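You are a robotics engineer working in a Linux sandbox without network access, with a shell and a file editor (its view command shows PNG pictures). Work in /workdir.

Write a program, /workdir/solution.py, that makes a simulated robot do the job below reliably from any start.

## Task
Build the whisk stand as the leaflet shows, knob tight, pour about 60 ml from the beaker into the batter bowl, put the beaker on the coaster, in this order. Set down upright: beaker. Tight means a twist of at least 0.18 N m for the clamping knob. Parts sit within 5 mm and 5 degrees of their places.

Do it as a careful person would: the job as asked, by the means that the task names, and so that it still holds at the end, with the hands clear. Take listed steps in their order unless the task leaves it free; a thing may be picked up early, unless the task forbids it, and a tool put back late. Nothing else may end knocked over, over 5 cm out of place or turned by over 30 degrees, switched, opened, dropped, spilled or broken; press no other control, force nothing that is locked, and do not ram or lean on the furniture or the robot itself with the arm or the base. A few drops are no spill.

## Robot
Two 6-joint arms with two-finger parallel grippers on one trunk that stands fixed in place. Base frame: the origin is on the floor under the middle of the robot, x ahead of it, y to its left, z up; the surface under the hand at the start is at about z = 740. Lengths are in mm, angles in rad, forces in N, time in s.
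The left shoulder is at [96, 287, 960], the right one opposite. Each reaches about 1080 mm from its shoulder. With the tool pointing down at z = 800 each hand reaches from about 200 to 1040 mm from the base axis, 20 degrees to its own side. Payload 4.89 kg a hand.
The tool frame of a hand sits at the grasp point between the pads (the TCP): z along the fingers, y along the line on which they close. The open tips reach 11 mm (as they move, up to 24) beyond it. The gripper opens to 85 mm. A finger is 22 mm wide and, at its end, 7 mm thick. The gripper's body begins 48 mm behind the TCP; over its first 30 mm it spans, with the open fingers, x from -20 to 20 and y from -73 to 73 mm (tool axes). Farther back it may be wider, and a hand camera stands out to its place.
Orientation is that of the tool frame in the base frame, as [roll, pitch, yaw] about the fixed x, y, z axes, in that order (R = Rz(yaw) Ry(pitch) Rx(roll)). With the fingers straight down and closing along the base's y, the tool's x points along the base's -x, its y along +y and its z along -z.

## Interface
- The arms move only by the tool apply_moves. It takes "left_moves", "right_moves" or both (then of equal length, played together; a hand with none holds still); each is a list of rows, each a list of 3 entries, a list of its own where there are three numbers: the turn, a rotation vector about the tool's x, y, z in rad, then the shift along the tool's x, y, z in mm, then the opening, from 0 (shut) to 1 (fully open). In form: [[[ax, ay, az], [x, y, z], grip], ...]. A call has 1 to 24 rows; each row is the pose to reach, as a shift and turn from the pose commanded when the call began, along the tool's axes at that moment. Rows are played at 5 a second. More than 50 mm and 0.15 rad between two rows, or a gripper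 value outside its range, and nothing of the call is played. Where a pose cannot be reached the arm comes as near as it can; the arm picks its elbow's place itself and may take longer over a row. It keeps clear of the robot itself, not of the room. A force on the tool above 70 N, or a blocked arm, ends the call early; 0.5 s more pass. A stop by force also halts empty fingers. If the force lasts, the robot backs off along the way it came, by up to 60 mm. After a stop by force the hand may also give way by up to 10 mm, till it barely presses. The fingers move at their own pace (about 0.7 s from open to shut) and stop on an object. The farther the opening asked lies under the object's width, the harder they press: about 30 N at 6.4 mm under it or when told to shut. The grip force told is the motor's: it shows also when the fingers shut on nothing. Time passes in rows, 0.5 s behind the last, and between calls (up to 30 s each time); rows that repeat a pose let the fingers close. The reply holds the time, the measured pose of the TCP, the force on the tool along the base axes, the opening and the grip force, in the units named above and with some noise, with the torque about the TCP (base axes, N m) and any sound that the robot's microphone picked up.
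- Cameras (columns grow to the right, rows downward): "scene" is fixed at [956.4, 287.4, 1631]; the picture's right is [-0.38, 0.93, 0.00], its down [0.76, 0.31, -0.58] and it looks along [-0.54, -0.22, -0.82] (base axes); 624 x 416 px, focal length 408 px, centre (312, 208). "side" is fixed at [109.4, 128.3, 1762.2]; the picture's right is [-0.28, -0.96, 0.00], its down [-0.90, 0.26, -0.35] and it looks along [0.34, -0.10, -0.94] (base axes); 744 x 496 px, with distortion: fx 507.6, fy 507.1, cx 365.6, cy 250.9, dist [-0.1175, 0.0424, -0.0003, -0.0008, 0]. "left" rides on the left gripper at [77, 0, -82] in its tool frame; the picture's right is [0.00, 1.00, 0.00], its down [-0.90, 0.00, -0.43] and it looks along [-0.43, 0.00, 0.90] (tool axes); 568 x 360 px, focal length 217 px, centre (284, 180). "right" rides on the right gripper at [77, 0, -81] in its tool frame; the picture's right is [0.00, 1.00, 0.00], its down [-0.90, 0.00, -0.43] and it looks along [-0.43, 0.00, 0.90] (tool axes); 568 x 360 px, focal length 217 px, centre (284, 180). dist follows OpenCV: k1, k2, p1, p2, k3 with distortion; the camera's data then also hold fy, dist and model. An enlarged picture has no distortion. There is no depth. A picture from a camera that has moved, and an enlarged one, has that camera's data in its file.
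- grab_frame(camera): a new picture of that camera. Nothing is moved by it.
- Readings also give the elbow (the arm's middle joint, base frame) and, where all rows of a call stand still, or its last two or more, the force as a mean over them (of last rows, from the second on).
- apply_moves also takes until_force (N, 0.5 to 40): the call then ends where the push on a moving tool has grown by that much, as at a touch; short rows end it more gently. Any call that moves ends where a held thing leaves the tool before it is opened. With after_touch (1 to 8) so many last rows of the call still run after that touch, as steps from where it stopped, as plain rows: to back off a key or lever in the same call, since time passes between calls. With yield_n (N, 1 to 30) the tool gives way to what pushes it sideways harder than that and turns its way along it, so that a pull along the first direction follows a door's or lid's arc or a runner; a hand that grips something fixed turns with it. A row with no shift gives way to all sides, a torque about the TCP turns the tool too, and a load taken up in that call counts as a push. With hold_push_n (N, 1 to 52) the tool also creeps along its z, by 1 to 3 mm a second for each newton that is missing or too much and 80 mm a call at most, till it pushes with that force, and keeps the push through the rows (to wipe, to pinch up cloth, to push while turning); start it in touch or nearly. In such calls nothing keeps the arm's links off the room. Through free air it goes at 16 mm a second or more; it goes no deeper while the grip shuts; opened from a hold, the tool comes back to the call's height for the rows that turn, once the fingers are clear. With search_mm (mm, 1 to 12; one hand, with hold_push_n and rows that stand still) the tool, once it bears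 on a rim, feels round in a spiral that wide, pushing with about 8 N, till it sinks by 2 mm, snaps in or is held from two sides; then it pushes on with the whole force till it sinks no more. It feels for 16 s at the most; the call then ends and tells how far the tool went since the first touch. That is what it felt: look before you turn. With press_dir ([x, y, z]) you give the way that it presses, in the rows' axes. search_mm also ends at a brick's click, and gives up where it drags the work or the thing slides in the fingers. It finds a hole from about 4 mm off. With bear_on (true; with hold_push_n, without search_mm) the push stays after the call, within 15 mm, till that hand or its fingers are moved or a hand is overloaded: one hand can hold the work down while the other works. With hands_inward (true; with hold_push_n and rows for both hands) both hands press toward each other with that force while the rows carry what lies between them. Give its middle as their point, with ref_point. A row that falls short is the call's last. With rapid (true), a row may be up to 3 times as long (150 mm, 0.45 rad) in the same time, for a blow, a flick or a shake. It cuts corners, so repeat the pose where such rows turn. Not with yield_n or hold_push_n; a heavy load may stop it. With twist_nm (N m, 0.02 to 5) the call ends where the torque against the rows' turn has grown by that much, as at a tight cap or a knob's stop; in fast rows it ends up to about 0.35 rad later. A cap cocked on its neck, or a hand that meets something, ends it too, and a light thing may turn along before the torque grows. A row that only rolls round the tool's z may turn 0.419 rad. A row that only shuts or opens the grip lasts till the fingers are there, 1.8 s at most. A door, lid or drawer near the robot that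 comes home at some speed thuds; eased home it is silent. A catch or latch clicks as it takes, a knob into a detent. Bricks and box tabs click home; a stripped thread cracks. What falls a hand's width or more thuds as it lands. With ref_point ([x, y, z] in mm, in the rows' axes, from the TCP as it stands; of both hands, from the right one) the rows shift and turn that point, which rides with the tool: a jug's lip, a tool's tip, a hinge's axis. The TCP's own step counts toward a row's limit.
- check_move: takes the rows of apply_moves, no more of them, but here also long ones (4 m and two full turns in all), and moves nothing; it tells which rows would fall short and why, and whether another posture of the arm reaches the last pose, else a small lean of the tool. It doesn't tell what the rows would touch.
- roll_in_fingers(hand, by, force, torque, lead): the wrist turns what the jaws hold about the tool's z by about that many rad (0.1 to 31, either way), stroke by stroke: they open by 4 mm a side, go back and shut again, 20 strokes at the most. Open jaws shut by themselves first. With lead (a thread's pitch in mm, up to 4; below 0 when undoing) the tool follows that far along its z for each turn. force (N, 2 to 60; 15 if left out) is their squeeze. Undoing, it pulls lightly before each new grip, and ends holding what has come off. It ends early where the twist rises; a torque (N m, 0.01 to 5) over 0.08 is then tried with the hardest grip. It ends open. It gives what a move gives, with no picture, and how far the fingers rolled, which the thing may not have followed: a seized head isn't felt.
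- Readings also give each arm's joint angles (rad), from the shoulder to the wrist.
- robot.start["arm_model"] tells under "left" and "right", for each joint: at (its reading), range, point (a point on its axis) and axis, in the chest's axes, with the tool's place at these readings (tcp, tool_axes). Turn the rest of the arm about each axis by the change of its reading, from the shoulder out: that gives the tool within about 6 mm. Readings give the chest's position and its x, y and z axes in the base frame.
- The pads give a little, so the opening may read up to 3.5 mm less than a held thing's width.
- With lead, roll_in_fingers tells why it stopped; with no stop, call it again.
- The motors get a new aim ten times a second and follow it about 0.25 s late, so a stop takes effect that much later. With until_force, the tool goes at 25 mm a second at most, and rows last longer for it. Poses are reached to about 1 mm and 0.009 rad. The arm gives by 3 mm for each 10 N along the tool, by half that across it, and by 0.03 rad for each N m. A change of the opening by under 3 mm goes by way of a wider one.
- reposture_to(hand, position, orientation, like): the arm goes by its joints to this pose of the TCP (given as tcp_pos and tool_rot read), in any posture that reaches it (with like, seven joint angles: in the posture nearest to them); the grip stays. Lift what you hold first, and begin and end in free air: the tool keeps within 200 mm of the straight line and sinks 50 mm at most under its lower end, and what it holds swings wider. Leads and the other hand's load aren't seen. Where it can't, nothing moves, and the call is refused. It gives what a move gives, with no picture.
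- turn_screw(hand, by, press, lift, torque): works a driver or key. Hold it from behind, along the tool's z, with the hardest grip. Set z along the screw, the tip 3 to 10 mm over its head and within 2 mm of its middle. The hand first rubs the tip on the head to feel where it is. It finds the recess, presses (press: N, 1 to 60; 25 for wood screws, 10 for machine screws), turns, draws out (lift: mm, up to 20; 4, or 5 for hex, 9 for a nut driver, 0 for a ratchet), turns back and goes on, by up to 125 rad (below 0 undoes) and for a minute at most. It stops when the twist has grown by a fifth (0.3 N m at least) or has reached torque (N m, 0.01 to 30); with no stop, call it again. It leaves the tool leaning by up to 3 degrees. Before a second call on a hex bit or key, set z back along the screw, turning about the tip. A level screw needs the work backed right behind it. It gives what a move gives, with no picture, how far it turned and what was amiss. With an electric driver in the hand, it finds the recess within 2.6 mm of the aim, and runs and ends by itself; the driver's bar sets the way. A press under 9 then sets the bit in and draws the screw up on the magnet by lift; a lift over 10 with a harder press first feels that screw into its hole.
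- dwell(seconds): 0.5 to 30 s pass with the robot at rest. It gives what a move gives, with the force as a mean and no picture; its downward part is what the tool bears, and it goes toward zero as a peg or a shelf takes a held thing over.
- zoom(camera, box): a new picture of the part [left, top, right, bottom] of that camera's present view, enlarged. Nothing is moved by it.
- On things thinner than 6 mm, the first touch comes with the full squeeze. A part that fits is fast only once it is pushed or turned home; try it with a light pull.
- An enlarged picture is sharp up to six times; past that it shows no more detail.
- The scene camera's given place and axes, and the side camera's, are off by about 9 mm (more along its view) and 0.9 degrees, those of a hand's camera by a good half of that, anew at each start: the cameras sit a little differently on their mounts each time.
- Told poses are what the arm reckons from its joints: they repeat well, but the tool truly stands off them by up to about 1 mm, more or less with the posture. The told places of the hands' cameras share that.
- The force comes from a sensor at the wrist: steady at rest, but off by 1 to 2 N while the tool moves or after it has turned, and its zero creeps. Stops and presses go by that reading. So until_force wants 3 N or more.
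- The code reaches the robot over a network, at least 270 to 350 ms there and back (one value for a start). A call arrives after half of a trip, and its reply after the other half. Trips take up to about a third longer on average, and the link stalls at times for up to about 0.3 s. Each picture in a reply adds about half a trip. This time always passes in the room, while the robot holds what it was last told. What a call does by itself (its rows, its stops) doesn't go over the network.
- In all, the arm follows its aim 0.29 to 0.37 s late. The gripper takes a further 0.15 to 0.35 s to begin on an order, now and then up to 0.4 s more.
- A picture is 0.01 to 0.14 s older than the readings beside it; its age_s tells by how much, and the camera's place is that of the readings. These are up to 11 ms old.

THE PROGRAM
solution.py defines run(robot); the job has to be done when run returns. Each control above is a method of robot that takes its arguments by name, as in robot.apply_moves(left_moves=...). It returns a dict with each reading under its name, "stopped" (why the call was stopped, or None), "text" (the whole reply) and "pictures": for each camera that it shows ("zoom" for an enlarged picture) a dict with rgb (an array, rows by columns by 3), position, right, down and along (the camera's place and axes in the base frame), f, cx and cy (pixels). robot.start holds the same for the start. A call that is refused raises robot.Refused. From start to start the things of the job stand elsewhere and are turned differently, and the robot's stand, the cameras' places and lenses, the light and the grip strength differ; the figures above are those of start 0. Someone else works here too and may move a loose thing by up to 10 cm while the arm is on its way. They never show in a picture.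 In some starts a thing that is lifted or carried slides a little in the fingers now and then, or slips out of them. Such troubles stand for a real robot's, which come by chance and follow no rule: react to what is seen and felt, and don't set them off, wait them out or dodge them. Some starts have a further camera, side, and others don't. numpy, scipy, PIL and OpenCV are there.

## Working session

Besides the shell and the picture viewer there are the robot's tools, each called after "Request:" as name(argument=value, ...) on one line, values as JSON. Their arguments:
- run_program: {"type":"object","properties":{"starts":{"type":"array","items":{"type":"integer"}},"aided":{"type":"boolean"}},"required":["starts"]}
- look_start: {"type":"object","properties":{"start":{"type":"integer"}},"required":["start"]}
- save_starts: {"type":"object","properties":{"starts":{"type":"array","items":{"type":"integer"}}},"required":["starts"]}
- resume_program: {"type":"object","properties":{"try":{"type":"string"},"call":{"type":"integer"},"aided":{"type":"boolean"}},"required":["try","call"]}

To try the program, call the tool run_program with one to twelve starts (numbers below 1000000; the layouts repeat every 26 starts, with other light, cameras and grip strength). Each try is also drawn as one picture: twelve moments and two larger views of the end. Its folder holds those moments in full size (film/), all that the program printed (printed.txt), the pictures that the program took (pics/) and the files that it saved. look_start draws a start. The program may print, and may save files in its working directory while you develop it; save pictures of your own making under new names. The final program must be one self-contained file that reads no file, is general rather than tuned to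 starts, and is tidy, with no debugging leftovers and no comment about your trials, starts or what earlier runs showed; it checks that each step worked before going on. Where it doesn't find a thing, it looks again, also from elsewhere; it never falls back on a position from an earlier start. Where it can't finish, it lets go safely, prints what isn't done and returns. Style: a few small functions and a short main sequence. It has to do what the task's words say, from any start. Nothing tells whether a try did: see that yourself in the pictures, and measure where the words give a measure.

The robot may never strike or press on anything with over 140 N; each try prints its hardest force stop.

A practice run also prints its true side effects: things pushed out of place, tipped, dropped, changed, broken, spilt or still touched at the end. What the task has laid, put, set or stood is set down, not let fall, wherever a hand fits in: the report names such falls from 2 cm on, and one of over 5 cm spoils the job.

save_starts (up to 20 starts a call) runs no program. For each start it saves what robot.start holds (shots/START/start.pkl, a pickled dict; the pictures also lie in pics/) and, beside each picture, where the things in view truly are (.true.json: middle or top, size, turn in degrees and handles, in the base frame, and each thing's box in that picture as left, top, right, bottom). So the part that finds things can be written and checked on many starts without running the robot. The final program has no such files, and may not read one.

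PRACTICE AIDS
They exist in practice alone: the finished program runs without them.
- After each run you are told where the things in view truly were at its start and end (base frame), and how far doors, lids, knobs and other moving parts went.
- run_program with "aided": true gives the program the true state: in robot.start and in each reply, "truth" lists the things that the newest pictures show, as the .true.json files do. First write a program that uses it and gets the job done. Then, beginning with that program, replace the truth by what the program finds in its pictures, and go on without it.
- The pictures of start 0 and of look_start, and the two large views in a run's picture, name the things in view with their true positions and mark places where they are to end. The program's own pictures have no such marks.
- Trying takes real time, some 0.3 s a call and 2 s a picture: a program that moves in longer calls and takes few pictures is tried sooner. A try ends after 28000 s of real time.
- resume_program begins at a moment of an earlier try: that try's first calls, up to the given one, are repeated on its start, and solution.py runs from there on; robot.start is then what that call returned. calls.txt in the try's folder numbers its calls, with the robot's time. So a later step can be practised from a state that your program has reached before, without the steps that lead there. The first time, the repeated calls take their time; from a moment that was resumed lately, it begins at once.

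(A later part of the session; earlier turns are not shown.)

```bash
cd /workdir && ls && wc -l src/* && cat tools/mk.sh && cat src/a_geometry.py src/b_shapes.py
```

```text
old
pics
runs
shots
solution.py
src
start0
tmp
tools
   75 src/a_geometry.py
  214 src/b_shapes.py
   33 src/c_body.py
  134 src/d_vision.py
  146 src/e_search.py
  200 src/f_arm.py
   75 src/g_look.py
  149 src/h_grip.py
  159 src/i_build.py
   88 src/j_pour.py
   43 src/z_main.py
 1316 total
#!/bin/bash
# mk.sh [final | trial.py]
cd /workdir
if [ "$1" = final ]; then cat src/*.py > solution.py; else cat src/*.py tools/hooks.py $1 > solution.py; fi
python3 -c "import runpy;runpy.run_path(\"solution.py\")"
"""Builds the whisk stand, pours from the beaker into the bowl and sets the beaker on the coaster.

Things are found by fitting their shapes to the pictures of the hand cameras. Lengths are in mm,
angles in rad, and a pose is a 4 x 4 matrix in the base frame.
"""
import collections
import contextlib
import functools
import itertools

import cv2
import numpy as np
from scipy.spatial.transform import Rotation

UP = np.array([0.0, 0.0, 1.0])
DOWN = np.diag([-1.0, 1.0, -1.0, 1.0])
inv, norm, rad = np.linalg.inv, np.linalg.norm, np.radians


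class Trouble(Exception):
    """A step did not work."""


# ---------------------------------------------------------------- poses

def shift(x=0.0, y=0.0, z=0.0):
    pose = np.eye(4)
    pose[:3, 3] = x, y, z
    return pose


def turn(x=0.0, y=0.0, z=0.0):
    pose = np.eye(4)
    pose[:3, :3] = cv2.Rodrigues(np.array([x, y, z], float))[0]
    return pose


def step(six):
    return shift(*six[:3]) @ turn(*six[3:])


def rotvec(pose):
    return Rotation.from_matrix(pose[:3, :3]).as_rotvec()


def place(pose, points):
    return np.asarray(points) @ pose[:3, :3].T + pose[:3, 3]


def unit(vectors):
    return vectors / (norm(vectors, axis=-1, keepdims=True) + 1e-9)


def angle(a, b):
    return np.arccos(np.clip(unit(a) @ unit(b), -1, 1))


def upright(pose):
    """The same place and heading, without the lean."""
    axis = unit(np.cross(pose[:3, 2], UP)) * angle(pose[:3, 2], UP)
    return shift(*pose[:3, 3]) @ turn(*axis) @ turn(*rotvec(pose))


def around(count):
    return np.arange(count) * 2 * np.pi / count


def between(a, b, mm, radians):
    """Poses on the straight way from a to b, at most so far apart, without a."""
    way = inv(a) @ b
    six = np.r_[way[:3, 3], rotvec(way)]
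    count = int(max(norm(six[:3]) / mm, norm(six[3:]) / radians)) + 1
    return [a @ step(six * (k + 1) / count) for k in range(count)]


# ---------------------------------------------------------------- shapes

PLAIN, YELLOW, WOOD, ORANGE, BROWN, PURPLE, PINK, GREY, DARK = range(-1, 8)

# How far a fit may shift and turn a pose.
SLIDE = (30, 30, 1e-4, 1e-6, 1e-6, 0.3)
FLAT = (30, 30, 5, 1e-6, 1e-6, 0.3)
FREE = (30, 30, 30, 0.2, 0.2, 0.3)
SETTLED = (5, 5, 0.2, 0.002, 0.002, 0.05)
FIRM = (0.4, 0.3, 0.4, 0.003, 0.005, 0.003)
PINCHED = (3, 0.3, 3, 0.005, 0.1, 0.005)
RIM_HELD = (1, 1, 3, 0.05, 0.1, 0.03)


class Solid:
    """An outline of (radius, height) pairs swept round an upright axis at x.

    The sweep follows a circle or, with sides, a polygon, which stretch lengthens along x.
    """
    CELL, BORDER = 0.25, 12

    def __init__(self, outline, colour=PLAIN, sides=0, x=0.0, stretch=0.0, clear=False, drawn=True):
        self.outline = np.array(outline, float)
        self.colour, self.sides, self.x, self.stretch = colour, sides, x, stretch
        self.clear, self.drawn = clear, drawn
        self.low = self.outline.min(0) - self.BORDER
        self.high = self.outline.max(0) + self.BORDER
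        self.table = self.distance_table()
        self.wall, self.slope = self.wall_points()
        self.creases = self.crease_points()

    def distance_table(self):
        outline = np.where(self.outline * [1, np.nan] == 0, -2 * self.BORDER, self.outline)
        inside = np.zeros(((self.high - self.low) / self.CELL + 2).astype(int)[::-1], np.uint8)
        cv2.fillPoly(inside, [np.rint((outline - self.low) / self.CELL).astype(np.int32)], 1)
        outer, inner = (cv2.distanceTransform(part, cv2.DIST_L2, 5) for part in (1 - inside, inside))
        return (outer - np.maximum(inner - 1, 0)).T * self.CELL

    def wall_points(self):
        points, slopes = [], []
        for a, b in itertools.pairwise(self.outline):
            count = int(abs(b[1] - a[1]) / 2.1)
            points += [a + (b - a) * (k + 0.5) / count for k in range(count)]
            slopes += [unit(b - a)] * count
        return np.reshape(points, (-1, 2)), np.reshape(slopes, (-1, 2))

    def corners(self, r, z):
        count = self.sides or int(9 * r ** 0.5 + 0.3)
        spokes = np.exp(1j * (around(count) + np.pi / count)) * r
        if self.sides:
            spokes = spokes / np.cos(np.pi / count) + np.sign(spokes.real) * self.stretch
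        return np.c_[spokes.real + self.x, spokes.imag, np.full(count, z)]

    def crease_points(self):
        """Rows of point and direction along the solid's own edges."""
        rows = []
        for r, z in self.outline[self.outline[:, 0] > 0]:
            loop = self.corners(r, z)
            if not self.sides:
                rows += list(np.c_[loop, unit(np.roll(loop, -1, 0) - np.roll(loop, 1, 0))])
            for a, b in zip(loop[:self.sides], np.roll(loop, -1, 0)):
                count = int(2.1 * norm(b - a) ** 0.5)
                rows += [np.r_[a + (b - a) * t, unit(b - a)] for t in np.linspace(0.1, 0.9, count)]
        for point, slope in zip(self.wall, self.slope) if self.sides else ():
            loop = self.corners(*point)
            rows += list(np.c_[loop, unit(self.corners(*point + slope) - loop)])
        return np.array(rows)

    def skin(self, count=150):
        """Points spread over the surface."""
        a, b = self.outline[:-1], self.outline[1:]
        area = np.r_[0, np.cumsum(norm(b - a, axis=1) * (a + b)[:, 0])]
        r, z = (np.interp(np.linspace(0, area[-1], count), area, column) for column in self.outline.T)
        bearing = np.arange(count) * 2.4
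        if self.sides:
            half = np.pi / self.sides
            r = r / np.cos((bearing + half) % (2 * half) - half)
        x = r * np.cos(bearing) * (1 + self.stretch / self.outline[:, 0].max())
        return np.c_[x + self.x, r * np.sin(bearing), z]

    def edges(self, eye):
        """Creases and, where the solid is round, its limbs as seen from the eye."""
        if self.sides:
            return self.creases
        (r, z), (dr, dz) = self.wall.T, self.slope.T
        towards = complex(eye[0] - self.x, eye[1])
        cosine = (r + dr / dz * (eye[2] - z)) / (abs(towards) + 1e-6)
        rows = [self.creases]
        for sign in (-1, 1):
            spoke = np.exp(1j * (np.angle(towards) + sign * np.arccos(np.clip(cosine, -1, 1))))
            limb = np.c_[r * spoke.real + self.x, r * spoke.imag, z, dr * spoke.real, dr * spoke.imag, dz]
            rows.append(limb[abs(cosine) < 0.95])
        return np.vstack(rows)

    def distance(self, points):
        """Signed distance, a little short off the corners."""
        x, y = abs(points[..., 0] - self.x) - self.stretch, abs(points[..., 1])
        if self.sides:
            r = np.maximum(x, x * np.cos(2 * np.pi / self.sides) + y * np.sin(2 * np.pi / self.sides))
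        else:
            r = np.sqrt(x * x + y * y)
        near_r = np.clip(r, self.low[0], self.high[0])
        near_z = np.clip(points[..., 2], self.low[1], self.high[1])
        beyond = np.sqrt((r - near_r) ** 2 + (points[..., 2] - near_z) ** 2)
        return beyond + self.table[((near_r - self.low[0]) / self.CELL + 0.5).astype(int),
                                   ((near_z - self.low[1]) / self.CELL + 0.5).astype(int)]


def rod(r, bottom, top, colour=PLAIN, **more):
    return Solid([(0, bottom), (r, bottom), (r, top), (0, top)], colour, **more)


def block(length, width, bottom, top, colour=PLAIN, **more):
    return rod(width / 2, bottom, top, colour, sides=4, stretch=(length - width) / 2, **more)


class Thing:
    """A rigid thing; its origin is in its underside, and it looks the same after a turn by 1 / fold."""

    def __init__(self, name, solids, fold=0, leans=(0,)):
        self.name, self.solids, self.fold, self.leans = name, solids, fold, leans
        self.pose, self.slack = None, FREE if any(leans) else FLAT
        self.seated, self.full = False, None
        skins = [solid.skin() for solid in solids]
        self.skin = np.vstack(skins)
        self.colours = np.repeat([solid.colour for solid in solids], [len(skin) for skin in skins])
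        self.middle = (self.skin.min(0) + self.skin.max(0)) / 2
        self.radius = norm(self.skin - self.middle, axis=1).max()

    @property
    def centre(self):
        return place(self.pose, self.middle)

    def distance(self, pose, points, opaque=False):
        local = place(inv(pose), points)
        result = np.full(local.shape[:-1], np.inf)
        for solid in self.solids:
            if not (opaque and solid.clear):
                result = np.minimum(result, solid.distance(local))
        return result

    def others(self):
        return [thing for thing in THINGS if thing is not self and thing.pose is not None]

    def shows(self, pose, points, eye):
        """Which of its points neither this thing nor another one hides from the eye."""
        rays = points + unit(eye - points) * np.geomspace(1.5, 130, 18)[:, None, None]
        middle = place(pose, self.middle)
        shown = self.distance(pose, rays, opaque=True).min(0) > -0.3
        for other in self.others():
            sight = middle + unit(eye - middle) * np.arange(0, 160, 20)[:, None]
            if other is not BOARD and other.distance(other.pose, sight, opaque=True).min() < self.radius:
                shown[shown] = other.distance(other.pose, rays[:, shown], opaque=True).min(0) > -0.5
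        return shown

    def edges(self, pose, eye):
        """Points and directions of the edges that the eye sees."""
        rows = np.vstack([solid.edges(place(inv(pose), eye)) for solid in self.solids if solid.drawn])
        points, directions = place(pose, rows[:, :3]), rows[:, 3:] @ pose[:3, :3].T
        shown = self.shows(pose, points, eye)
        return points[shown], directions[shown]


def spigot(z):
    return Solid([(0, z), (11, z), (11, z + 9.2), (9, z + 12), (0, z + 12)])


TABLE_Z = 740.0
SOCKET_X, SEAT_X, RING_X = 87.0, -38.4, -108.2
ANY_LEAN = (0, 14, 28, 90)

BOARD = Thing("board", [block(740, 320, 0, 8, YELLOW)], fold=2)
LEAFLET = Thing("leaflet", [block(420, 300, 0, 2, GREY)], fold=2, leans=(60,))
REST = Thing("column rest", [block(120, 60, 0, 36, WOOD)], fold=2)
HOLDER = Thing("whisk holder", [
    Solid([(0, 0), (36, 3.6), (26.6, 3.6), (26.6, 130), (22.9, 130), (22.9, 3.6), (0, 3.6)], WOOD, clear=True)])
COASTER = Thing("coaster", [rod(45, 0, 8, BROWN)], leans=(0, 10))
FOOT = Thing("foot", [
    block(234.6, 149.7, 0, 16, GREY),
    Solid([(10.3, 16), (19, 16), (19, 52), (12.3, 52), (10.3, 50), (10.3, 16)], GREY, 4, SOCKET_X),
    Solid([(48, 16), (56, 16), (56, 20), (48, 19)], DARK, x=SEAT_X)], fold=1)
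COLUMN = Thing("column", [
    block(20, 20, 0, 115), block(30, 30, 115, 120, GREY),
    block(14, 14, 120, 138, GREY), rod(3.8, 138, 150)], fold=4, leans=(0, 87))
BOWL = Thing("bowl", [
    Solid([(74, 75.5), (70.8, 75.5)], clear=True),
    Solid([(0, 0), (28, 0), (45, 6), (58, 18), (66, 32), (71, 50), (74, 75), (70.8, 75), (68, 50), (63, 33),
           (55, 20), (43, 9), (27, 4), (0, 4)], clear=True, drawn=False)], leans=(0, 5))
ARM = Thing("holder arm", [
    Solid([(7.3, 0), (17, 0), (17, 20), (8.8, 20), (7.3, 18.5), (7.3, 0)], ORANGE, 4),
    Solid([(21.5, 0), (29, 0), (29, 20), (23, 20), (21.5, 18.5)], ORANGE, x=RING_X),
    block(66, 24, 2, 18, ORANGE, x=-49)], fold=1, leans=(0, 9))
KNOB = Thing("knob", [
    rod(11, 0, 11, DARK),
    Solid([(0, 11), (15.2, 11), (15.2, 22.8), (13.5, 25), (0, 25)], DARK, 6)], fold=6, leans=(0, 5))
WHISK = Thing("whisk", [
    Solid([(0, 0), (10, 3), (16, 10), (18, 18), (15.5, 32), (2.5, 69.5), (0, 69.5)], clear=True, drawn=False),
    rod(6.3, 69.7, 91.7),
    Solid([(0, 91.7), (8.7, 91.7), (20.6, 103.7), (20.6, 122), (25.9, 122), (25.9, 142), (23.9, 144), (0, 144)], DARK),
    spigot(144)], leans=range(0, 106, 12))
MOTOR = Thing("motor", [
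    rod(24.2, 0, 35.4, DARK), Solid([(0, 35.4), (24.4, 35.4), (23.7, 66), (0, 66)]),
    Solid([(0, 66), (23.2, 66), (22.5, 100), (0, 100)], DARK), spigot(100)], leans=(0, 10, 90))
BATTERY = Thing("battery", [
    Solid([(0, 0), (23.1, 0), (23.3, 36), (21, 41.1), (0, 43)], PURPLE)], leans=ANY_LEAN)
BEAKER = Thing("beaker", [
    Solid([(21.1, 0), (24.1, 4), (27.3, 85), (24.9, 85)], clear=True),
    Solid([(0, 0), (24.3, 0), (27.4, 85), (0, 85)], clear=True, drawn=False),
    rod(15, 5, 30, PINK, clear=True, drawn=False)], leans=(0, 9))

BARE_SPOTS = []
THINGS = [BOARD, FOOT, LEAFLET, COASTER, REST, BOWL, BEAKER, BATTERY, ARM, MOTOR, WHISK, KNOB, COLUMN, HOLDER]
```

```bash
cd /workdir && cat src/c_body.py src/d_vision.py
```

```text
# ---------------------------------------------------------------- the robot's own shape

def tip_z(opening):
    """How far the finger tips reach beyond the TCP."""
    return np.sqrt(57.2 ** 2 - (opening / 2 - 4.9) ** 2) - 32.4


def gripper_blocks(opening):
    """Corners of the parts of the gripper that its own camera sees."""
    y, tip = opening / 2, tip_z(opening)
    pad = [(y - 1, tip + 1.5), (y + 9, tip + 1.5), (y + 15, tip - 8), (y + 15, tip - 40), (y - 1, tip - 40)]
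    joint = [(y - 1, tip - 36), (y + 15, tip - 36), (y + 34, tip - 44), (74, -85), (y - 1, tip - 50)]
    knuckle = [(y - 2, tip - 48), (y + 12, tip - 50), (50, -85), (5, -77)]
    palm = [(0, -46), (17, -46), (45, -85), (0, -85)]
    return [[(x, side * y, z) for y, z in outline for x in (-half, half)]
            for outline, half in ((pad, 12.5), (joint, 16), (knuckle, 21), (palm, 18)) for side in (-1, 1)]


@functools.cache
def gripper_balls(opening):
    """Balls (x, y, z, radius) that fill the gripper."""
    y, tip = opening / 2, tip_z(opening)
    balls = [(x, y + 3.5, tip - back, 3.5) for x in (-7.5, 0, 7.5) for back in (3.5, 11, 18.5, 26, 34)]
    balls += [(x, y + 8, tip - back, 5.5) for x in (-3, 3) for back in (11, 21, 31)]
    balls += [(x, y + out, tip - back, 6.5) for x in (-8, 8) for out, back in ((7, 44), (16, 49), (25, 51))]
    balls += [(x, 13 + t * (y - 6), -77 + t * (tip + 33), 6.5) for x in (-12, 0, 12) for t in (0.3, 0.6)]
    balls += [(0, 63 + t * (y - 38), -78 + t * (tip + 27), 13) for t in (0, 0.35, 0.7)]
    balls += [(0, 8, -62, 14), (0, 25, -84, 21)]
    balls = [(x, side * y, z, r) for x, y, z, r in balls for side in (-1, 1)]
    balls += [(0, 0, z, 42) for z in (-130, -165, -200, -240, -275)]
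    return np.array(balls + [(-43, 0, -101, 27), (80, 0, -98, 30), (55, 0, -115, 16)])


# ---------------------------------------------------------------- pictures

# Least and most log(red / green), log(green / blue) and lightness, from YELLOW to DARK.
COLOUR_RANGES = np.float32([
    (0.00, 0.35, 0.55, 9.00, 0.45, 9.00), (0.06, 0.30, 0.12, 0.58, 0.50, 9.00),
    (0.31, 0.90, 0.26, 0.95, 0.30, 9.00), (0.16, 0.50, 0.00, 0.36, 0.20, 0.78),
    (0.15, 9.00, -9.0, -0.33, 0.10, 9.00), (0.20, 0.70, -0.35, 0.20, 0.55, 9.00),
    (-0.12, 0.13, -0.12, 0.15, 0.45, 9.00), (-0.20, 0.24, -0.33, 0.22, -9.0, 0.62)])


class View:
    """A picture of a hand's camera, whose told place is corrected by that hand's mount."""

    def __init__(self, picture, hand):
        axes = np.column_stack([picture[key] for key in ("right", "down", "along")])
        self.told = shift(*picture["position"]) @ turn(*rotvec(axes))
        self.hand, self.f = hand, picture["f"]
        self.centre = np.array([picture["cx"], picture["cy"]]) - 0.5
        self.rgb = cv2.GaussianBlur(np.asarray(picture["rgb"], np.float32), (0, 0), 0.7)
        self.free = np.zeros(self.rgb.shape[:2], np.uint8)
        self.free[3:-3, 3:-3] = 1
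        for corners in gripper_blocks(hand.opening):
            pixels = self.project(place(hand.pose, corners))[0]
            cv2.fillConvexPoly(self.free, cv2.convexHull(pixels.astype(np.int32)), 0)

    @property
    def pose(self):
        return self.told @ self.hand.mount

    def project(self, points):
        local = place(inv(self.pose), points)
        depth = np.maximum(local[..., 2], 5)
        return local[..., :2] * self.f / depth[..., None] + self.centre, depth

    def colours(self):
        """How well each pixel fits each colour, from 0 to 1."""
        r, g, b = np.moveaxis(np.log(self.rgb + 15), 2, 0)
        light = self.rgb.max(2) / np.percentile(self.rgb[..., 0], 88)
        shades = np.dstack([r - g, g - b, light])[:, :, None]
        inside = np.minimum(shades - COLOUR_RANGES[:, ::2], COLOUR_RANGES[:, 1::2] - shades).min(3)
        return np.clip(0.5 + inside / 0.12, 0, 1)


def sample(image, pixels):
    shape = pixels.shape[:-1] + image.shape[2:]
    if not len(pixels):
        return np.zeros(shape)
    flat = np.asarray(pixels, np.float32).reshape(len(pixels), -1, 2)
    return cv2.remap(image, flat, None, cv2.INTER_LINEAR).reshape(shape)


def match_edges(view, points, directions, reach):
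    """Seeks the picture's edge within reach of each edge point.

    Gives the points in view, the way across each edge, the gap along it, the mm per pixel there and
    how clear the edge is (0 to 1).
    """
    pixels, depth = view.project(points)
    seen = sample(view.free, pixels) > 0
    points, pixels, scale = points[seen], pixels[seen], depth[seen] / view.f
    across = unit(np.cross(directions[seen], points - view.pose[:3, 3]))
    normal = across @ view.pose[:3, :2]
    scale, normal = scale * norm(normal, axis=1), unit(normal)
    stride = np.maximum(reach / scale / 8, 0.6)
    ticks = np.arange(-10, 11)
    lines = pixels[:, None] + (normal * stride[:, None])[:, None] * ticks[:, None]
    aside = (normal[:, ::-1] * [1, -1] * np.maximum(0.7 / scale, 1)[:, None])[:, None]
    a, b, c = (sample(view.rgb, lines + k * aside) for k in (-1, 0, 1))
    line = (a + b + c) / 3
    jump = norm(line[:, 2:] - line[:, :-2], axis=2) / np.minimum(stride, 1.5)[:, None]
    jump *= sample(view.free, lines[:, 1:-1]) > 0
    before, peak, after = jump[:, :-2], jump[:, 1:-1], jump[:, 2:]
    gap = ticks[2:-2] + np.clip(0.5 * (after - before) / np.maximum(2 * peak - before - after, 1e-3), -1, 1)
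    gap *= (stride * scale)[:, None]
    strength = np.maximum(peak - norm(a - c, axis=2)[:, 2:-2], 0) / (line[:, 2:-2].mean(2) + 60)
    clear = (peak >= np.maximum(before, after)) * strength ** 2 / (strength ** 2 + 0.07 ** 2)
    spread = np.maximum(0.6 * reach, scale)[:, None]
    best = np.arange(len(points)), np.argmax(clear * np.exp(-0.5 * (gap / spread) ** 2), axis=1)
    return points, across, gap[best], scale, clear[best]


def edge_rows(thing, pose, view, reach):
    """Each edge point's line of action (6 numbers about the base origin), its gap and its weight."""
    points, across, gap, scale, clear = match_edges(view, *thing.edges(pose, view.pose[:3, 3]), reach)
    return np.c_[across, np.cross(points, across)], gap, np.hypot(0.5 * scale, 0.2 * reach), clear


def in_frame(lines, frame):
    """How a small step in that frame moves each edge point across its edge."""
    across, moment = lines[:, :3], lines[:, 3:] - np.cross(frame[:3, 3], lines[:, :3])
    return np.c_[across @ frame[:3, :3], moment @ frame[:3, :3]]


def solve(rows, gap, noise, clear, slack, so_far):
    """The robust least squares step; slack tells how far each unknown is expected to go in all."""
    change = np.zeros(len(slack))
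    for width in (4, 2.5, 1.5, 1.5):
        weight = 0.1 * clear / noise ** 2 / (1 + ((gap - rows @ change) / noise / width) ** 2) ** 2
        change = np.linalg.solve(rows.T * weight @ rows + np.diag(slack ** -2.0),
                                 rows.T @ (weight * gap) - so_far / slack ** 2)
    return change


def fit(thing, pose, views, slack, reaches, frame=None):
    """Moves the pose until the thing's edges lie on those of the pictures."""
    frame = shift(*place(pose, thing.middle)) if frame is None else frame
    local, so_far = inv(frame) @ pose, np.zeros(6)
    for reach in reaches:
        lines, *rest = map(np.concatenate, zip(*(edge_rows(thing, frame @ local, view, reach) for view in views)))
        change = solve(in_frame(lines, frame), *rest, np.array(slack), so_far)
        frame, so_far = frame @ step(change), so_far + change
    return frame @ local


def calibrate(hands, things, views, reaches):
    """Fits the cameras' mounts together with the poses of things that lie flat."""
    unknowns = [*hands, *things]
    slack = np.ravel([(6, 6, 6, 0.01, 0.01, 0.01)] * len(hands) + [SLIDE if t is BOARD else FLAT for t in things])
    for reach in reaches:
        found = []
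        for thing, view in itertools.product(things, views):
            lines, *rest = edge_rows(thing, thing.pose, view, reach)
            rows = np.zeros((len(lines), len(unknowns), 6))
            rows[:, unknowns.index(thing)] = in_frame(lines, thing.pose)
            rows[:, unknowns.index(view.hand)] = -in_frame(lines, view.pose)
            found.append((rows.reshape(len(lines), len(slack)), *rest))
        change = solve(*map(np.concatenate, zip(*found)), slack, 0 * slack).reshape(-1, 6)
        for hand, six in zip(hands, change):
            hand.mount = hand.mount @ step(six)
        for thing, six in zip(things, change[len(hands):]):
            thing.pose = thing.pose @ step(six)
```

```bash
cd /workdir && cat src/e_search.py src/f_arm.py
```

```text
# ---------------------------------------------------------------- finding things

class Cues:
    """For each cell of the space over the table, the colours and level edges that the views agree on."""
    CELL, BEARINGS = 4.0, 8

    def __init__(self, views, low=(130, -700, TABLE_Z), high=(1170, 640, TABLE_Z + 190)):
        self.low = np.array(low, float)
        xs, ys, zs = (np.arange(a, b, self.CELL) for a, b in zip(low, high))
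        self.shape = len(zs), len(ys), len(xs)
        layers = [self.layers(view, (self.low + high) / 2) for view in views]
        self.grid = np.stack([self.level(views, layers, z) for z in zs], axis=1)
        self.grid *= self.over_table()
        self.cells = self.grid.reshape(len(self.grid), -1)

    def over_table(self):
        top = cv2.morphologyEx(np.uint8(self.grid[YELLOW, 0] + self.grid[WOOD, 0] > 3), cv2.MORPH_OPEN, np.ones((9, 9)))
        return cv2.dilate(cv2.fillConvexPoly(top, cv2.convexHull(cv2.findNonZero(top)), 1), np.ones((15, 15)))

    def bare_spots(self):
        """Places with a hand's width of bare table all round."""
        bare = np.pad(np.uint8(self.grid[WOOD, 0] > 3), 1)
        room = cv2.distanceTransform(cv2.medianBlur(bare, 5), cv2.DIST_L2, 5)[1::8, 1::8] * self.CELL
        return [self.low + 8 * self.CELL * np.array([x, y, 0]) for y, x in np.argwhere(room > 95)]

    def strike(self, thing):
        """Takes out the cues that a found thing explains."""
        margin = 30 if thing is LEAFLET else 3
        skin = place(thing.pose, thing.skin) - self.low
        low = np.clip((skin.min(0) - margin - 8) // self.CELL, 0, self.shape[::-1]).astype(int)
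        high = np.clip((skin.max(0) + margin + 8) // self.CELL, 0, self.shape[::-1]).astype(int)
        cells = np.indices(high - low).reshape(3, -1).T + low
        x, y, z = cells[thing.distance(thing.pose, self.low + self.CELL * cells) < margin].T
        self.grid[:, z, y, x] = 0

    def layers(self, view, middle):
        blur = 0.3 * self.CELL * view.f / norm(middle - view.pose[:3, 3])
        stack = np.dstack([np.log(view.rgb + 50), view.free, view.colours]).astype(np.float32)
        return [cv2.GaussianBlur(stack[..., k:k + 4], (0, 0), blur) for k in (0, 4, 8)]

    def level(self, views, layers, z):
        plane = np.array([[self.CELL, 0, self.low[0]], [0, self.CELL, self.low[1]], [0, 0, z], [0, 0, 1]])
        count, total = 0.7, 0
        for view, images in zip(views, layers):
            lens = np.array([[view.f, 0, view.centre[0]], [0, view.f, view.centre[1]], [0, 0, 1]])
            warp = lens @ inv(view.pose)[:3] @ plane
            flat = [channel for image in images for channel in cv2.split(cv2.warpPerspective(
                image, warp, self.shape[:0:-1], flags=cv2.WARP_INVERSE_MAP | cv2.INTER_LINEAR))]
            seen = cv2.erode(np.float32(flat[3] > 0.99), None)
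            dx, dy = (np.array([cv2.Sobel(c, -1, k, 1 - k) for c in flat[:3]]) for k in (1, 0))
            xx, yy, xy = (dx * dx).sum(0), (dy * dy).sum(0), (dx * dy).sum(0)
            energy = xx + yy + 0.15
            total = total + seen * np.array([(yy - xx) / energy, -2 * xy / energy, *flat[4:]])
            count = count + seen
        edges = [total[0] * np.cos(double) + total[1] * np.sin(double) for double in around(self.BEARINGS)]
        return np.rint(np.clip(np.array([*total[2:], *edges]) / count, 0, 1) * 7).astype(np.uint8)

    def best_places(self, thing, attitude, rise):
        """The best scores and poses of the thing in that attitude, with its lowest point up to rise."""
        corner = place(attitude, thing.skin).min(0)
        pose, eye = shift(*-corner) @ attitude, UP * 1e5
        points, directions = thing.edges(pose, eye)
        bearing = np.rint(np.arctan2(directions[:, 1], directions[:, 0]) / np.pi * self.BEARINGS) % self.BEARINGS
        edges = np.c_[points / self.CELL, bearing + len(COLOUR_RANGES)][abs(directions[:, 2]) < 0.9]
        skin = place(pose, thing.skin)
        skin = np.c_[skin / self.CELL, thing.colours][thing.shows(pose, skin, eye) & (thing.colours != PLAIN)]
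        groups = [[edges[::2], edges[1::2]], [skin[skin[:, 3] == colour] for colour in set(skin[:, 3])]]
        size = (int(rise / self.CELL) + 1) * self.shape[1] * self.shape[2]
        edge, colour = (sum(self.votes(group, size) // len(kind) for group in kind) for kind in groups)
        score = np.multiply(edge, np.uint8(colour // 2 + 15), dtype=np.uint16).reshape(-1, *self.shape[1:])
        for _ in range(4):
            z, y, x = np.unravel_index(score.argmax(), score.shape)
            yield int(score[z, y, x]), shift(*self.low + self.CELL * np.array([x, y, z])) @ pose
            score[:, max(y - 6, 0):y + 7, max(x - 6, 0):x + 7] = 0

    def votes(self, marks, size):
        """For each shift of the marks (cell and cue), the sum of the cues under 36 of them."""
        marks = np.rint(marks[marks[:, 2] < self.shape[0]]).astype(int)
        total = np.zeros(size, np.uint8)
        for x, y, z, cue in marks[np.arange(36) * len(marks) // 36] if len(marks) else ():
            cells = self.cells[cue, max((z * self.shape[1] + y) * self.shape[2] + x, 0):][:size]
            total[:len(cells)] += cells
        return total


def attitudes(thing):
    """The ways in which the thing may stand, lean or lie."""
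    count = int(2 * np.pi * thing.radius / 10) + 1
    for lean in rad(thing.leans):
        if lean > 1:
            yield from (turn(z=heading) @ turn(x=lean) for heading in around(count))
        elif not thing.fold:
            yield from (turn(z=heading) @ turn(x=lean) for heading in around(int(count * np.sin(lean)) + 1))
        elif lean == 0:
            yield from (turn(z=heading / thing.fold) for heading in around(count // thing.fold + 2))


def likeness(thing, pose, views):
    """How well the views show the thing's edges at that pose, from 0 to 1."""
    scores = [np.zeros(20)]
    for view in views:
        _, _, gap, scale, clear = match_edges(view, *thing.edges(pose, view.pose[:3, 3]), 1.5)
        scores.append(clear * np.exp(-0.5 * gap ** 2 / (0.2 + 0.4 * scale ** 2)))
    return np.concatenate(scores).mean()


def tint(thing, pose, views):
    """How well the views show the thing's colours at that pose, from 0.3 to 1."""
    skin, scores = place(pose, thing.skin), [np.zeros(3)]
    for view in views:
        pixels = view.project(skin)[0]
        seen = (sample(view.free, pixels) > 0) & thing.shows(pose, skin, view.pose[:3, 3]) & (thing.colours != PLAIN)
        columns, rows = np.rint(pixels[seen]).astype(int).T
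        scores.append(view.colours[rows, columns, thing.colours[seen]])
    return min(1, 0.3 + np.concatenate(scores).mean()) if thing.colours.max() > PLAIN else 1


def overlaps(thing, pose):
    skin = place(pose, thing.skin)
    return any(np.mean(other.distance(other.pose, skin) < -3) > 0.12 for other in thing.others())


def guesses(thing, cues):
    """Distinct likely poses, the best first, upright and other ones in turn."""
    rise = 60 if thing in (WHISK, KNOB) else 24 if any(thing.leans) else 8
    hits = [hit for attitude in attitudes(thing) for hit in cues.best_places(thing, attitude, rise)]
    ends = thing.middle + thing.radius * np.array([UP, -UP, (thing.fold == 1, 0, 0)])
    kinds = [], []
    for _, pose in sorted(hits, key=lambda hit: -hit[0]):
        kind = kinds[int(pose[2, 2] < 0.8)]
        if len(kind) < 10 and all(norm(place(pose, ends) - place(guess, ends), axis=1).max() > 30 for guess in kind):
            kind.append(pose)
    return [pose for pair in itertools.zip_longest(*kinds) for pose in pair if pose is not None]


def search(thing, views, cues):
    """The likeness and the pose of the best match for the thing."""
    best = 0, None
    for tried, guess in enumerate(guesses(thing, cues)):
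        pose = fit(thing, guess, views, thing.slack, (7, 5, 3, 2))
        score = 0 if overlaps(thing, pose) else likeness(thing, pose, views) * tint(thing, pose, views)
        if score > best[0]:
            best = score, pose
        if tried >= 3 and best[0] > 0.45:
            break
    return best
# ---------------------------------------------------------------- arms

def lost(thing, how="is not where it was"):
    """Forgets where the thing is, or the stand that it is part of."""
    (FOOT if thing.seated else thing).pose = None
    return Trouble(f"the {thing.name} {how}")


class Hand:
    """One arm with its gripper and its camera."""
    UPPER_ARM, FOREARM, ASIDE, WRIST, TOOL = 425, 392, 134, 100, 242

    def __init__(self, robot, name):
        self.robot, self.name, self.side = robot, name, 1 if name == "left" else -1
        self.base = np.add(robot.start["chest position"], robot.start["arm_model"][name]["point"][0])
        self.other = self.held = self.hold = self.pinch = None
        self.grip, self.mount, self.heard = 1.0, np.eye(4), ""
        self.home = lookout(self, 330, 600, 1230, 0, 0)
        self.parked = self.arm(self.home)[1]
        self.read(robot.start)
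        self.wide = View(robot.start["pictures"][name], self)
        self.bracket = inv(self.pose) @ self.wide.told

    def read(self, reply):
        axes = Rotation.from_euler("xyz", reply[self.name + "_tool_rot"]).as_rotvec()
        self.pose = shift(*reply[self.name + "_tcp_pos"]) @ turn(*axes)
        self.opening, self.force = reply[self.name + "_opening"], np.array(reply[self.name + "_wrist_force"])
        self.balls = np.vstack([self.arm(self.pose)[1], gripper_at(self.pose, self.opening)[::-3]])
        return reply

    def play(self, poses, **options):
        """Moves through the poses and gives the last reply."""
        while True:
            poses = between(self.pose, poses[0], 49, 0.149) + poses[1:]
            ways, poses = [inv(self.pose) @ pose for pose in poses[:23]], poses[23:]
            rows = [[rotvec(way).tolist(), way[:3, 3].tolist(), self.grip] for way in ways + ways[-1:]]
            reply = self.read(self.robot.apply_moves(**{self.name + "_moves": rows}, **options))
            self.heard += reply["text"].partition("heard:")[2]
            if self.held and (self.opening < self.pinch.width / 4 or "left the tool" in reply["text"]):
                thing, self.held = self.held, None
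                raise lost(thing, "slipped out")
            if reply["stopped"] or not poses:
                return reply

    def go(self, pose, mm=20, **options):
        return self.play(between(self.pose, pose, mm, 0.1), **options)

    def open_to(self, opening):
        self.grip = min(opening / 85, 1.0)
        return self.play([self.pose])

    def look(self, points=None):
        """A new view, enlarged so that it just shows the points."""
        if points is None:
            return View(self.robot.grab_frame(camera=self.name)["pictures"][self.name], self)
        self.wide.told = self.pose @ self.bracket
        size = np.array(self.wide.free.shape[::-1], float)
        pixels = np.clip(self.wide.project(points)[0], 0, size)
        part = size * np.clip(((np.ptp(pixels, axis=0) + 24) / size).max(), 1 / 5, 0.99)
        corner = np.clip((pixels.min(0) + pixels.max(0) - part) / 2, 0, size - part)
        box = np.r_[corner, corner + part].tolist()
        return View(self.robot.zoom(camera=self.name, box=box)["pictures"]["zoom"], self)

    def posture(self, pose):
        """Swing, reach and height of the wrist, and pitch, roll and twist of the tool."""
        x, y, height = place(pose, -self.TOOL * UP) - self.base
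        reach = np.sqrt(max(x * x + y * y - self.ASIDE ** 2, 0))
        swing = np.arctan2(y, x) + self.side * np.arctan2(self.ASIDE, reach)
        axes = turn(z=-swing) @ pose @ DOWN
        return np.array([swing, reach, height, np.arctan2(axes[0, 2], axes[2, 2]),
                         -np.arcsin(np.clip(axes[1, 2], -1, 1)), np.arctan2(axes[1, 0], axes[1, 1])])

    def pose_of(self, posture):
        swing, reach, height, pitch, roll, twist = posture
        wrist = shift(*self.base) @ turn(z=swing) @ shift(reach, -self.side * self.ASIDE, height)
        return wrist @ turn(y=pitch) @ turn(x=roll) @ turn(z=twist) @ DOWN @ shift(z=self.TOOL)

    def arm(self, pose):
        """How far the joints stay from their limits at that pose, and balls that fill the arm."""
        swing, reach, height, pitch, roll, twist = self.posture(pose)
        out, up = reach - self.WRIST * np.cos(pitch), height + self.WRIST * np.sin(pitch)
        a, b = self.UPPER_ARM, self.FOREARM
        bend = np.arccos(np.clip((out * out + up * up - a * a - b * b) / (2 * a * b), -1, 1))
        lean = np.arctan2(out, up) - np.arctan2(b * np.sin(bend), a + b * np.cos(bend))
        slack = min(2.2 - abs(swing), 1.8 - abs(lean), bend - 0.2, 2.8 - bend, (reach - 60) / 300,
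                    2.9 - abs(lean + bend - pitch - 1.8), 1.35 - abs(roll), 3.0 - abs(twist))
        elbow = a * np.sin(lean), a * np.cos(lean)
        balls = [(t * elbow[0], 138, t * elbow[1], 60) for t in (0, 0.25, 0.5, 0.75, 1)]
        balls += [(out + t * (elbow[0] - out), 7, up + t * (elbow[1] - up), 48) for t in (1, 0.8, 0.6, 0.4, 0.2, 0)]
        balls = np.array(balls + [(out, 70, up, 48), (out, self.ASIDE, up, 55), (reach, self.ASIDE, height, 55)])
        balls[:, :3] = place(turn(z=swing), balls[:, :3] * [1, -self.side, 1]) + self.base
        return slack, balls


def gripper_at(pose, opening):
    balls = gripper_balls(int(min(opening, 85)))
    return np.c_[place(pose, balls[:, :3]), balls[:, 3]]


def ball_gap(a, b):
    return (norm(a[:, None, :3] - b[:, :3], axis=2) - a[:, 3:] - b[:, 3]).min()


def gaps(balls, but=()):
    """How far the balls stay from the table, from the robot's trunk and from each thing near them."""
    (x, y, z, r), points = balls.T, balls[:, :3]
    found = [z - TABLE_Z - r, np.minimum(np.maximum(x - 160, z - 810), np.hypot(x, y) - 70) - r]
    for thing in THINGS:
        if thing.pose is not None and thing not in but:
            near = norm(points - thing.centre, axis=1) < thing.radius + r + 40
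            if near.any():
                found.append(thing.distance(thing.pose, points[near]) - r[near])
    return np.array([gap.min() for gap in found])


def strain(hand, pose, opening, but=()):
    """How awkward and cramped a pose is; infinite where it is out of reach or touches something."""
    slack, arm = hand.arm(pose)
    if slack < 0.05:
        return np.inf
    gripper = gripper_at(pose, opening)
    room = np.r_[gaps(np.vstack([arm, gripper]), but), ball_gap(arm[:10], gripper[-14:]),
                 ball_gap(np.vstack([arm, gripper[-14:]]), hand.other.parked) / 4 - 15]
    if room.min() < 1:
        return np.inf
    return 0.3 / min(slack, 0.8) + np.maximum(4 / room - 0.1, 0).sum() + 1 + pose[2, 2]


def room_at(hand, pose):
    """The least gap round the arm and its load; below 0 where the pose is out of reach."""
    slack, arm = hand.arm(pose)
    if slack < 0:
        return -100
    gripper = gripper_at(pose, max(hand.opening, 85 * hand.grip))
    balls = np.vstack([arm, gripper])
    if hand.held:
        skin = place(pose @ hand.hold, hand.held.skin[::3])
        balls = np.vstack([balls, np.c_[skin, np.zeros(len(skin))]])
    return min(*gaps(balls, [hand.held]), ball_gap(balls[::2], hand.other.balls) - 30, ball_gap(arm[:10], gripper[-14:]) + 20)


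def sweeps(hand, start, end, arch):
    """Arched ways across: the one that is easiest for the joints or those that keep the beaker upright."""
    a, b = hand.posture(start), hand.posture(end)
    span, bulge = abs(b - a), np.array([0, 500 - (a[1] + b[1]) / 2, 400, 0, 0, 0]) * arch / 400
    length = norm([span[0] * max(a[1], b[1]) + hand.TOOL * norm(span[3:5]), *(span + 3 * abs(bulge))[1:3]])
    yaw = rotvec(end @ inv(start))[2]
    for yaw in (yaw, yaw - np.copysign(2 * np.pi, yaw)) if hand.held is BEAKER else (0,):
        count = max(norm([span[0] + span[5], *span[3:5]]) / 0.07, abs(yaw) / 0.05, length / (15 if yaw else 22))
        parts = np.linspace(0, 1, int(count) + 2)[1:-1]
        poses = [hand.pose_of(a + t * (b - a) + 4 * t * (1 - t) * bulge) for t in parts]
        if hand.held is BEAKER:
            poses = [shift(*place(pose, -hand.TOOL * UP)) @ turn(z=t * yaw) @ turn(*rotvec(start)) @ shift(z=hand.TOOL)
                     for t, pose in zip(parts, poses)]
        yield poses + [end]


def headroom(hand, pose):
    """How far the hand can go straight up from the pose."""
    need = min(room_at(hand, pose), 8) - 4
    return next((z for z in range(0, 400, 20) if room_at(hand, shift(z=z + 20) @ pose) < need), 400)


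def route(hand, goal):
    """The lowest clear way to the goal: up, across and down."""
    def clear(pose):
        need = min(room - 3 + norm((pose - end)[:2, 3]) / 8 for room, end in zip(rooms, ends))
        return room_at(hand, pose) > (min(need, 10) if tight else 25)

    ends = hand.pose, goal
    rooms, rises = [max(room_at(hand, end), 0) for end in ends], [headroom(hand, end) for end in ends]
    lowest = 780 if norm((goal - hand.pose)[:2, 3]) < 170 else 930
    for tight, arch, height in itertools.product((False, True), (0, 100, 250), range(lowest, 1300, 50)):
        tops = [shift(z=np.clip(height - end[2, 3], 0, rise)) @ end for end, rise in zip(ends, rises)]
        for across in sweeps(hand, *tops, arch):
            if all(map(clear, across[::-5] + across)):
                legs = between(hand.pose, tops[0], 22, 1), across, between(tops[1], goal, 22, 1)
                stops = [hand.pose] + [pose for leg in legs for pose in leg[1::2] + leg[-1:]]
                return [pose for a, b in itertools.pairwise(stops) for pose in between(a, b, 48, 0.145)]
    raise Trouble(f"the {hand.name} arm finds no clear way")


def travel(hand, goal):
    stopped = hand.play(route(hand, goal))["stopped"]
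    if stopped or norm((hand.pose - goal)[:3, 3]) > 15:
        raise Trouble(f"the {hand.name} arm fell short ({stopped})")


def lookout(hand, x, y, z, yaw, tilt):
    """The tool's pose with its camera at that place, mirrored for the right hand."""
    return shift(x, hand.side * y, z) @ turn(z=-hand.side * rad(yaw)) @ turn(y=-rad(tilt)) @ DOWN @ shift(-77, 0, 81)


def park(hand):
    """Swings the arm out to its side; a load keeps its lean."""
    home = hand.pose_of(np.r_[hand.posture(hand.home)[:3], hand.posture(hand.pose if hand.held else hand.home)[3:]])
    if norm((hand.pose - home)[:3, 3]) > 20:
        travel(hand, home)
```

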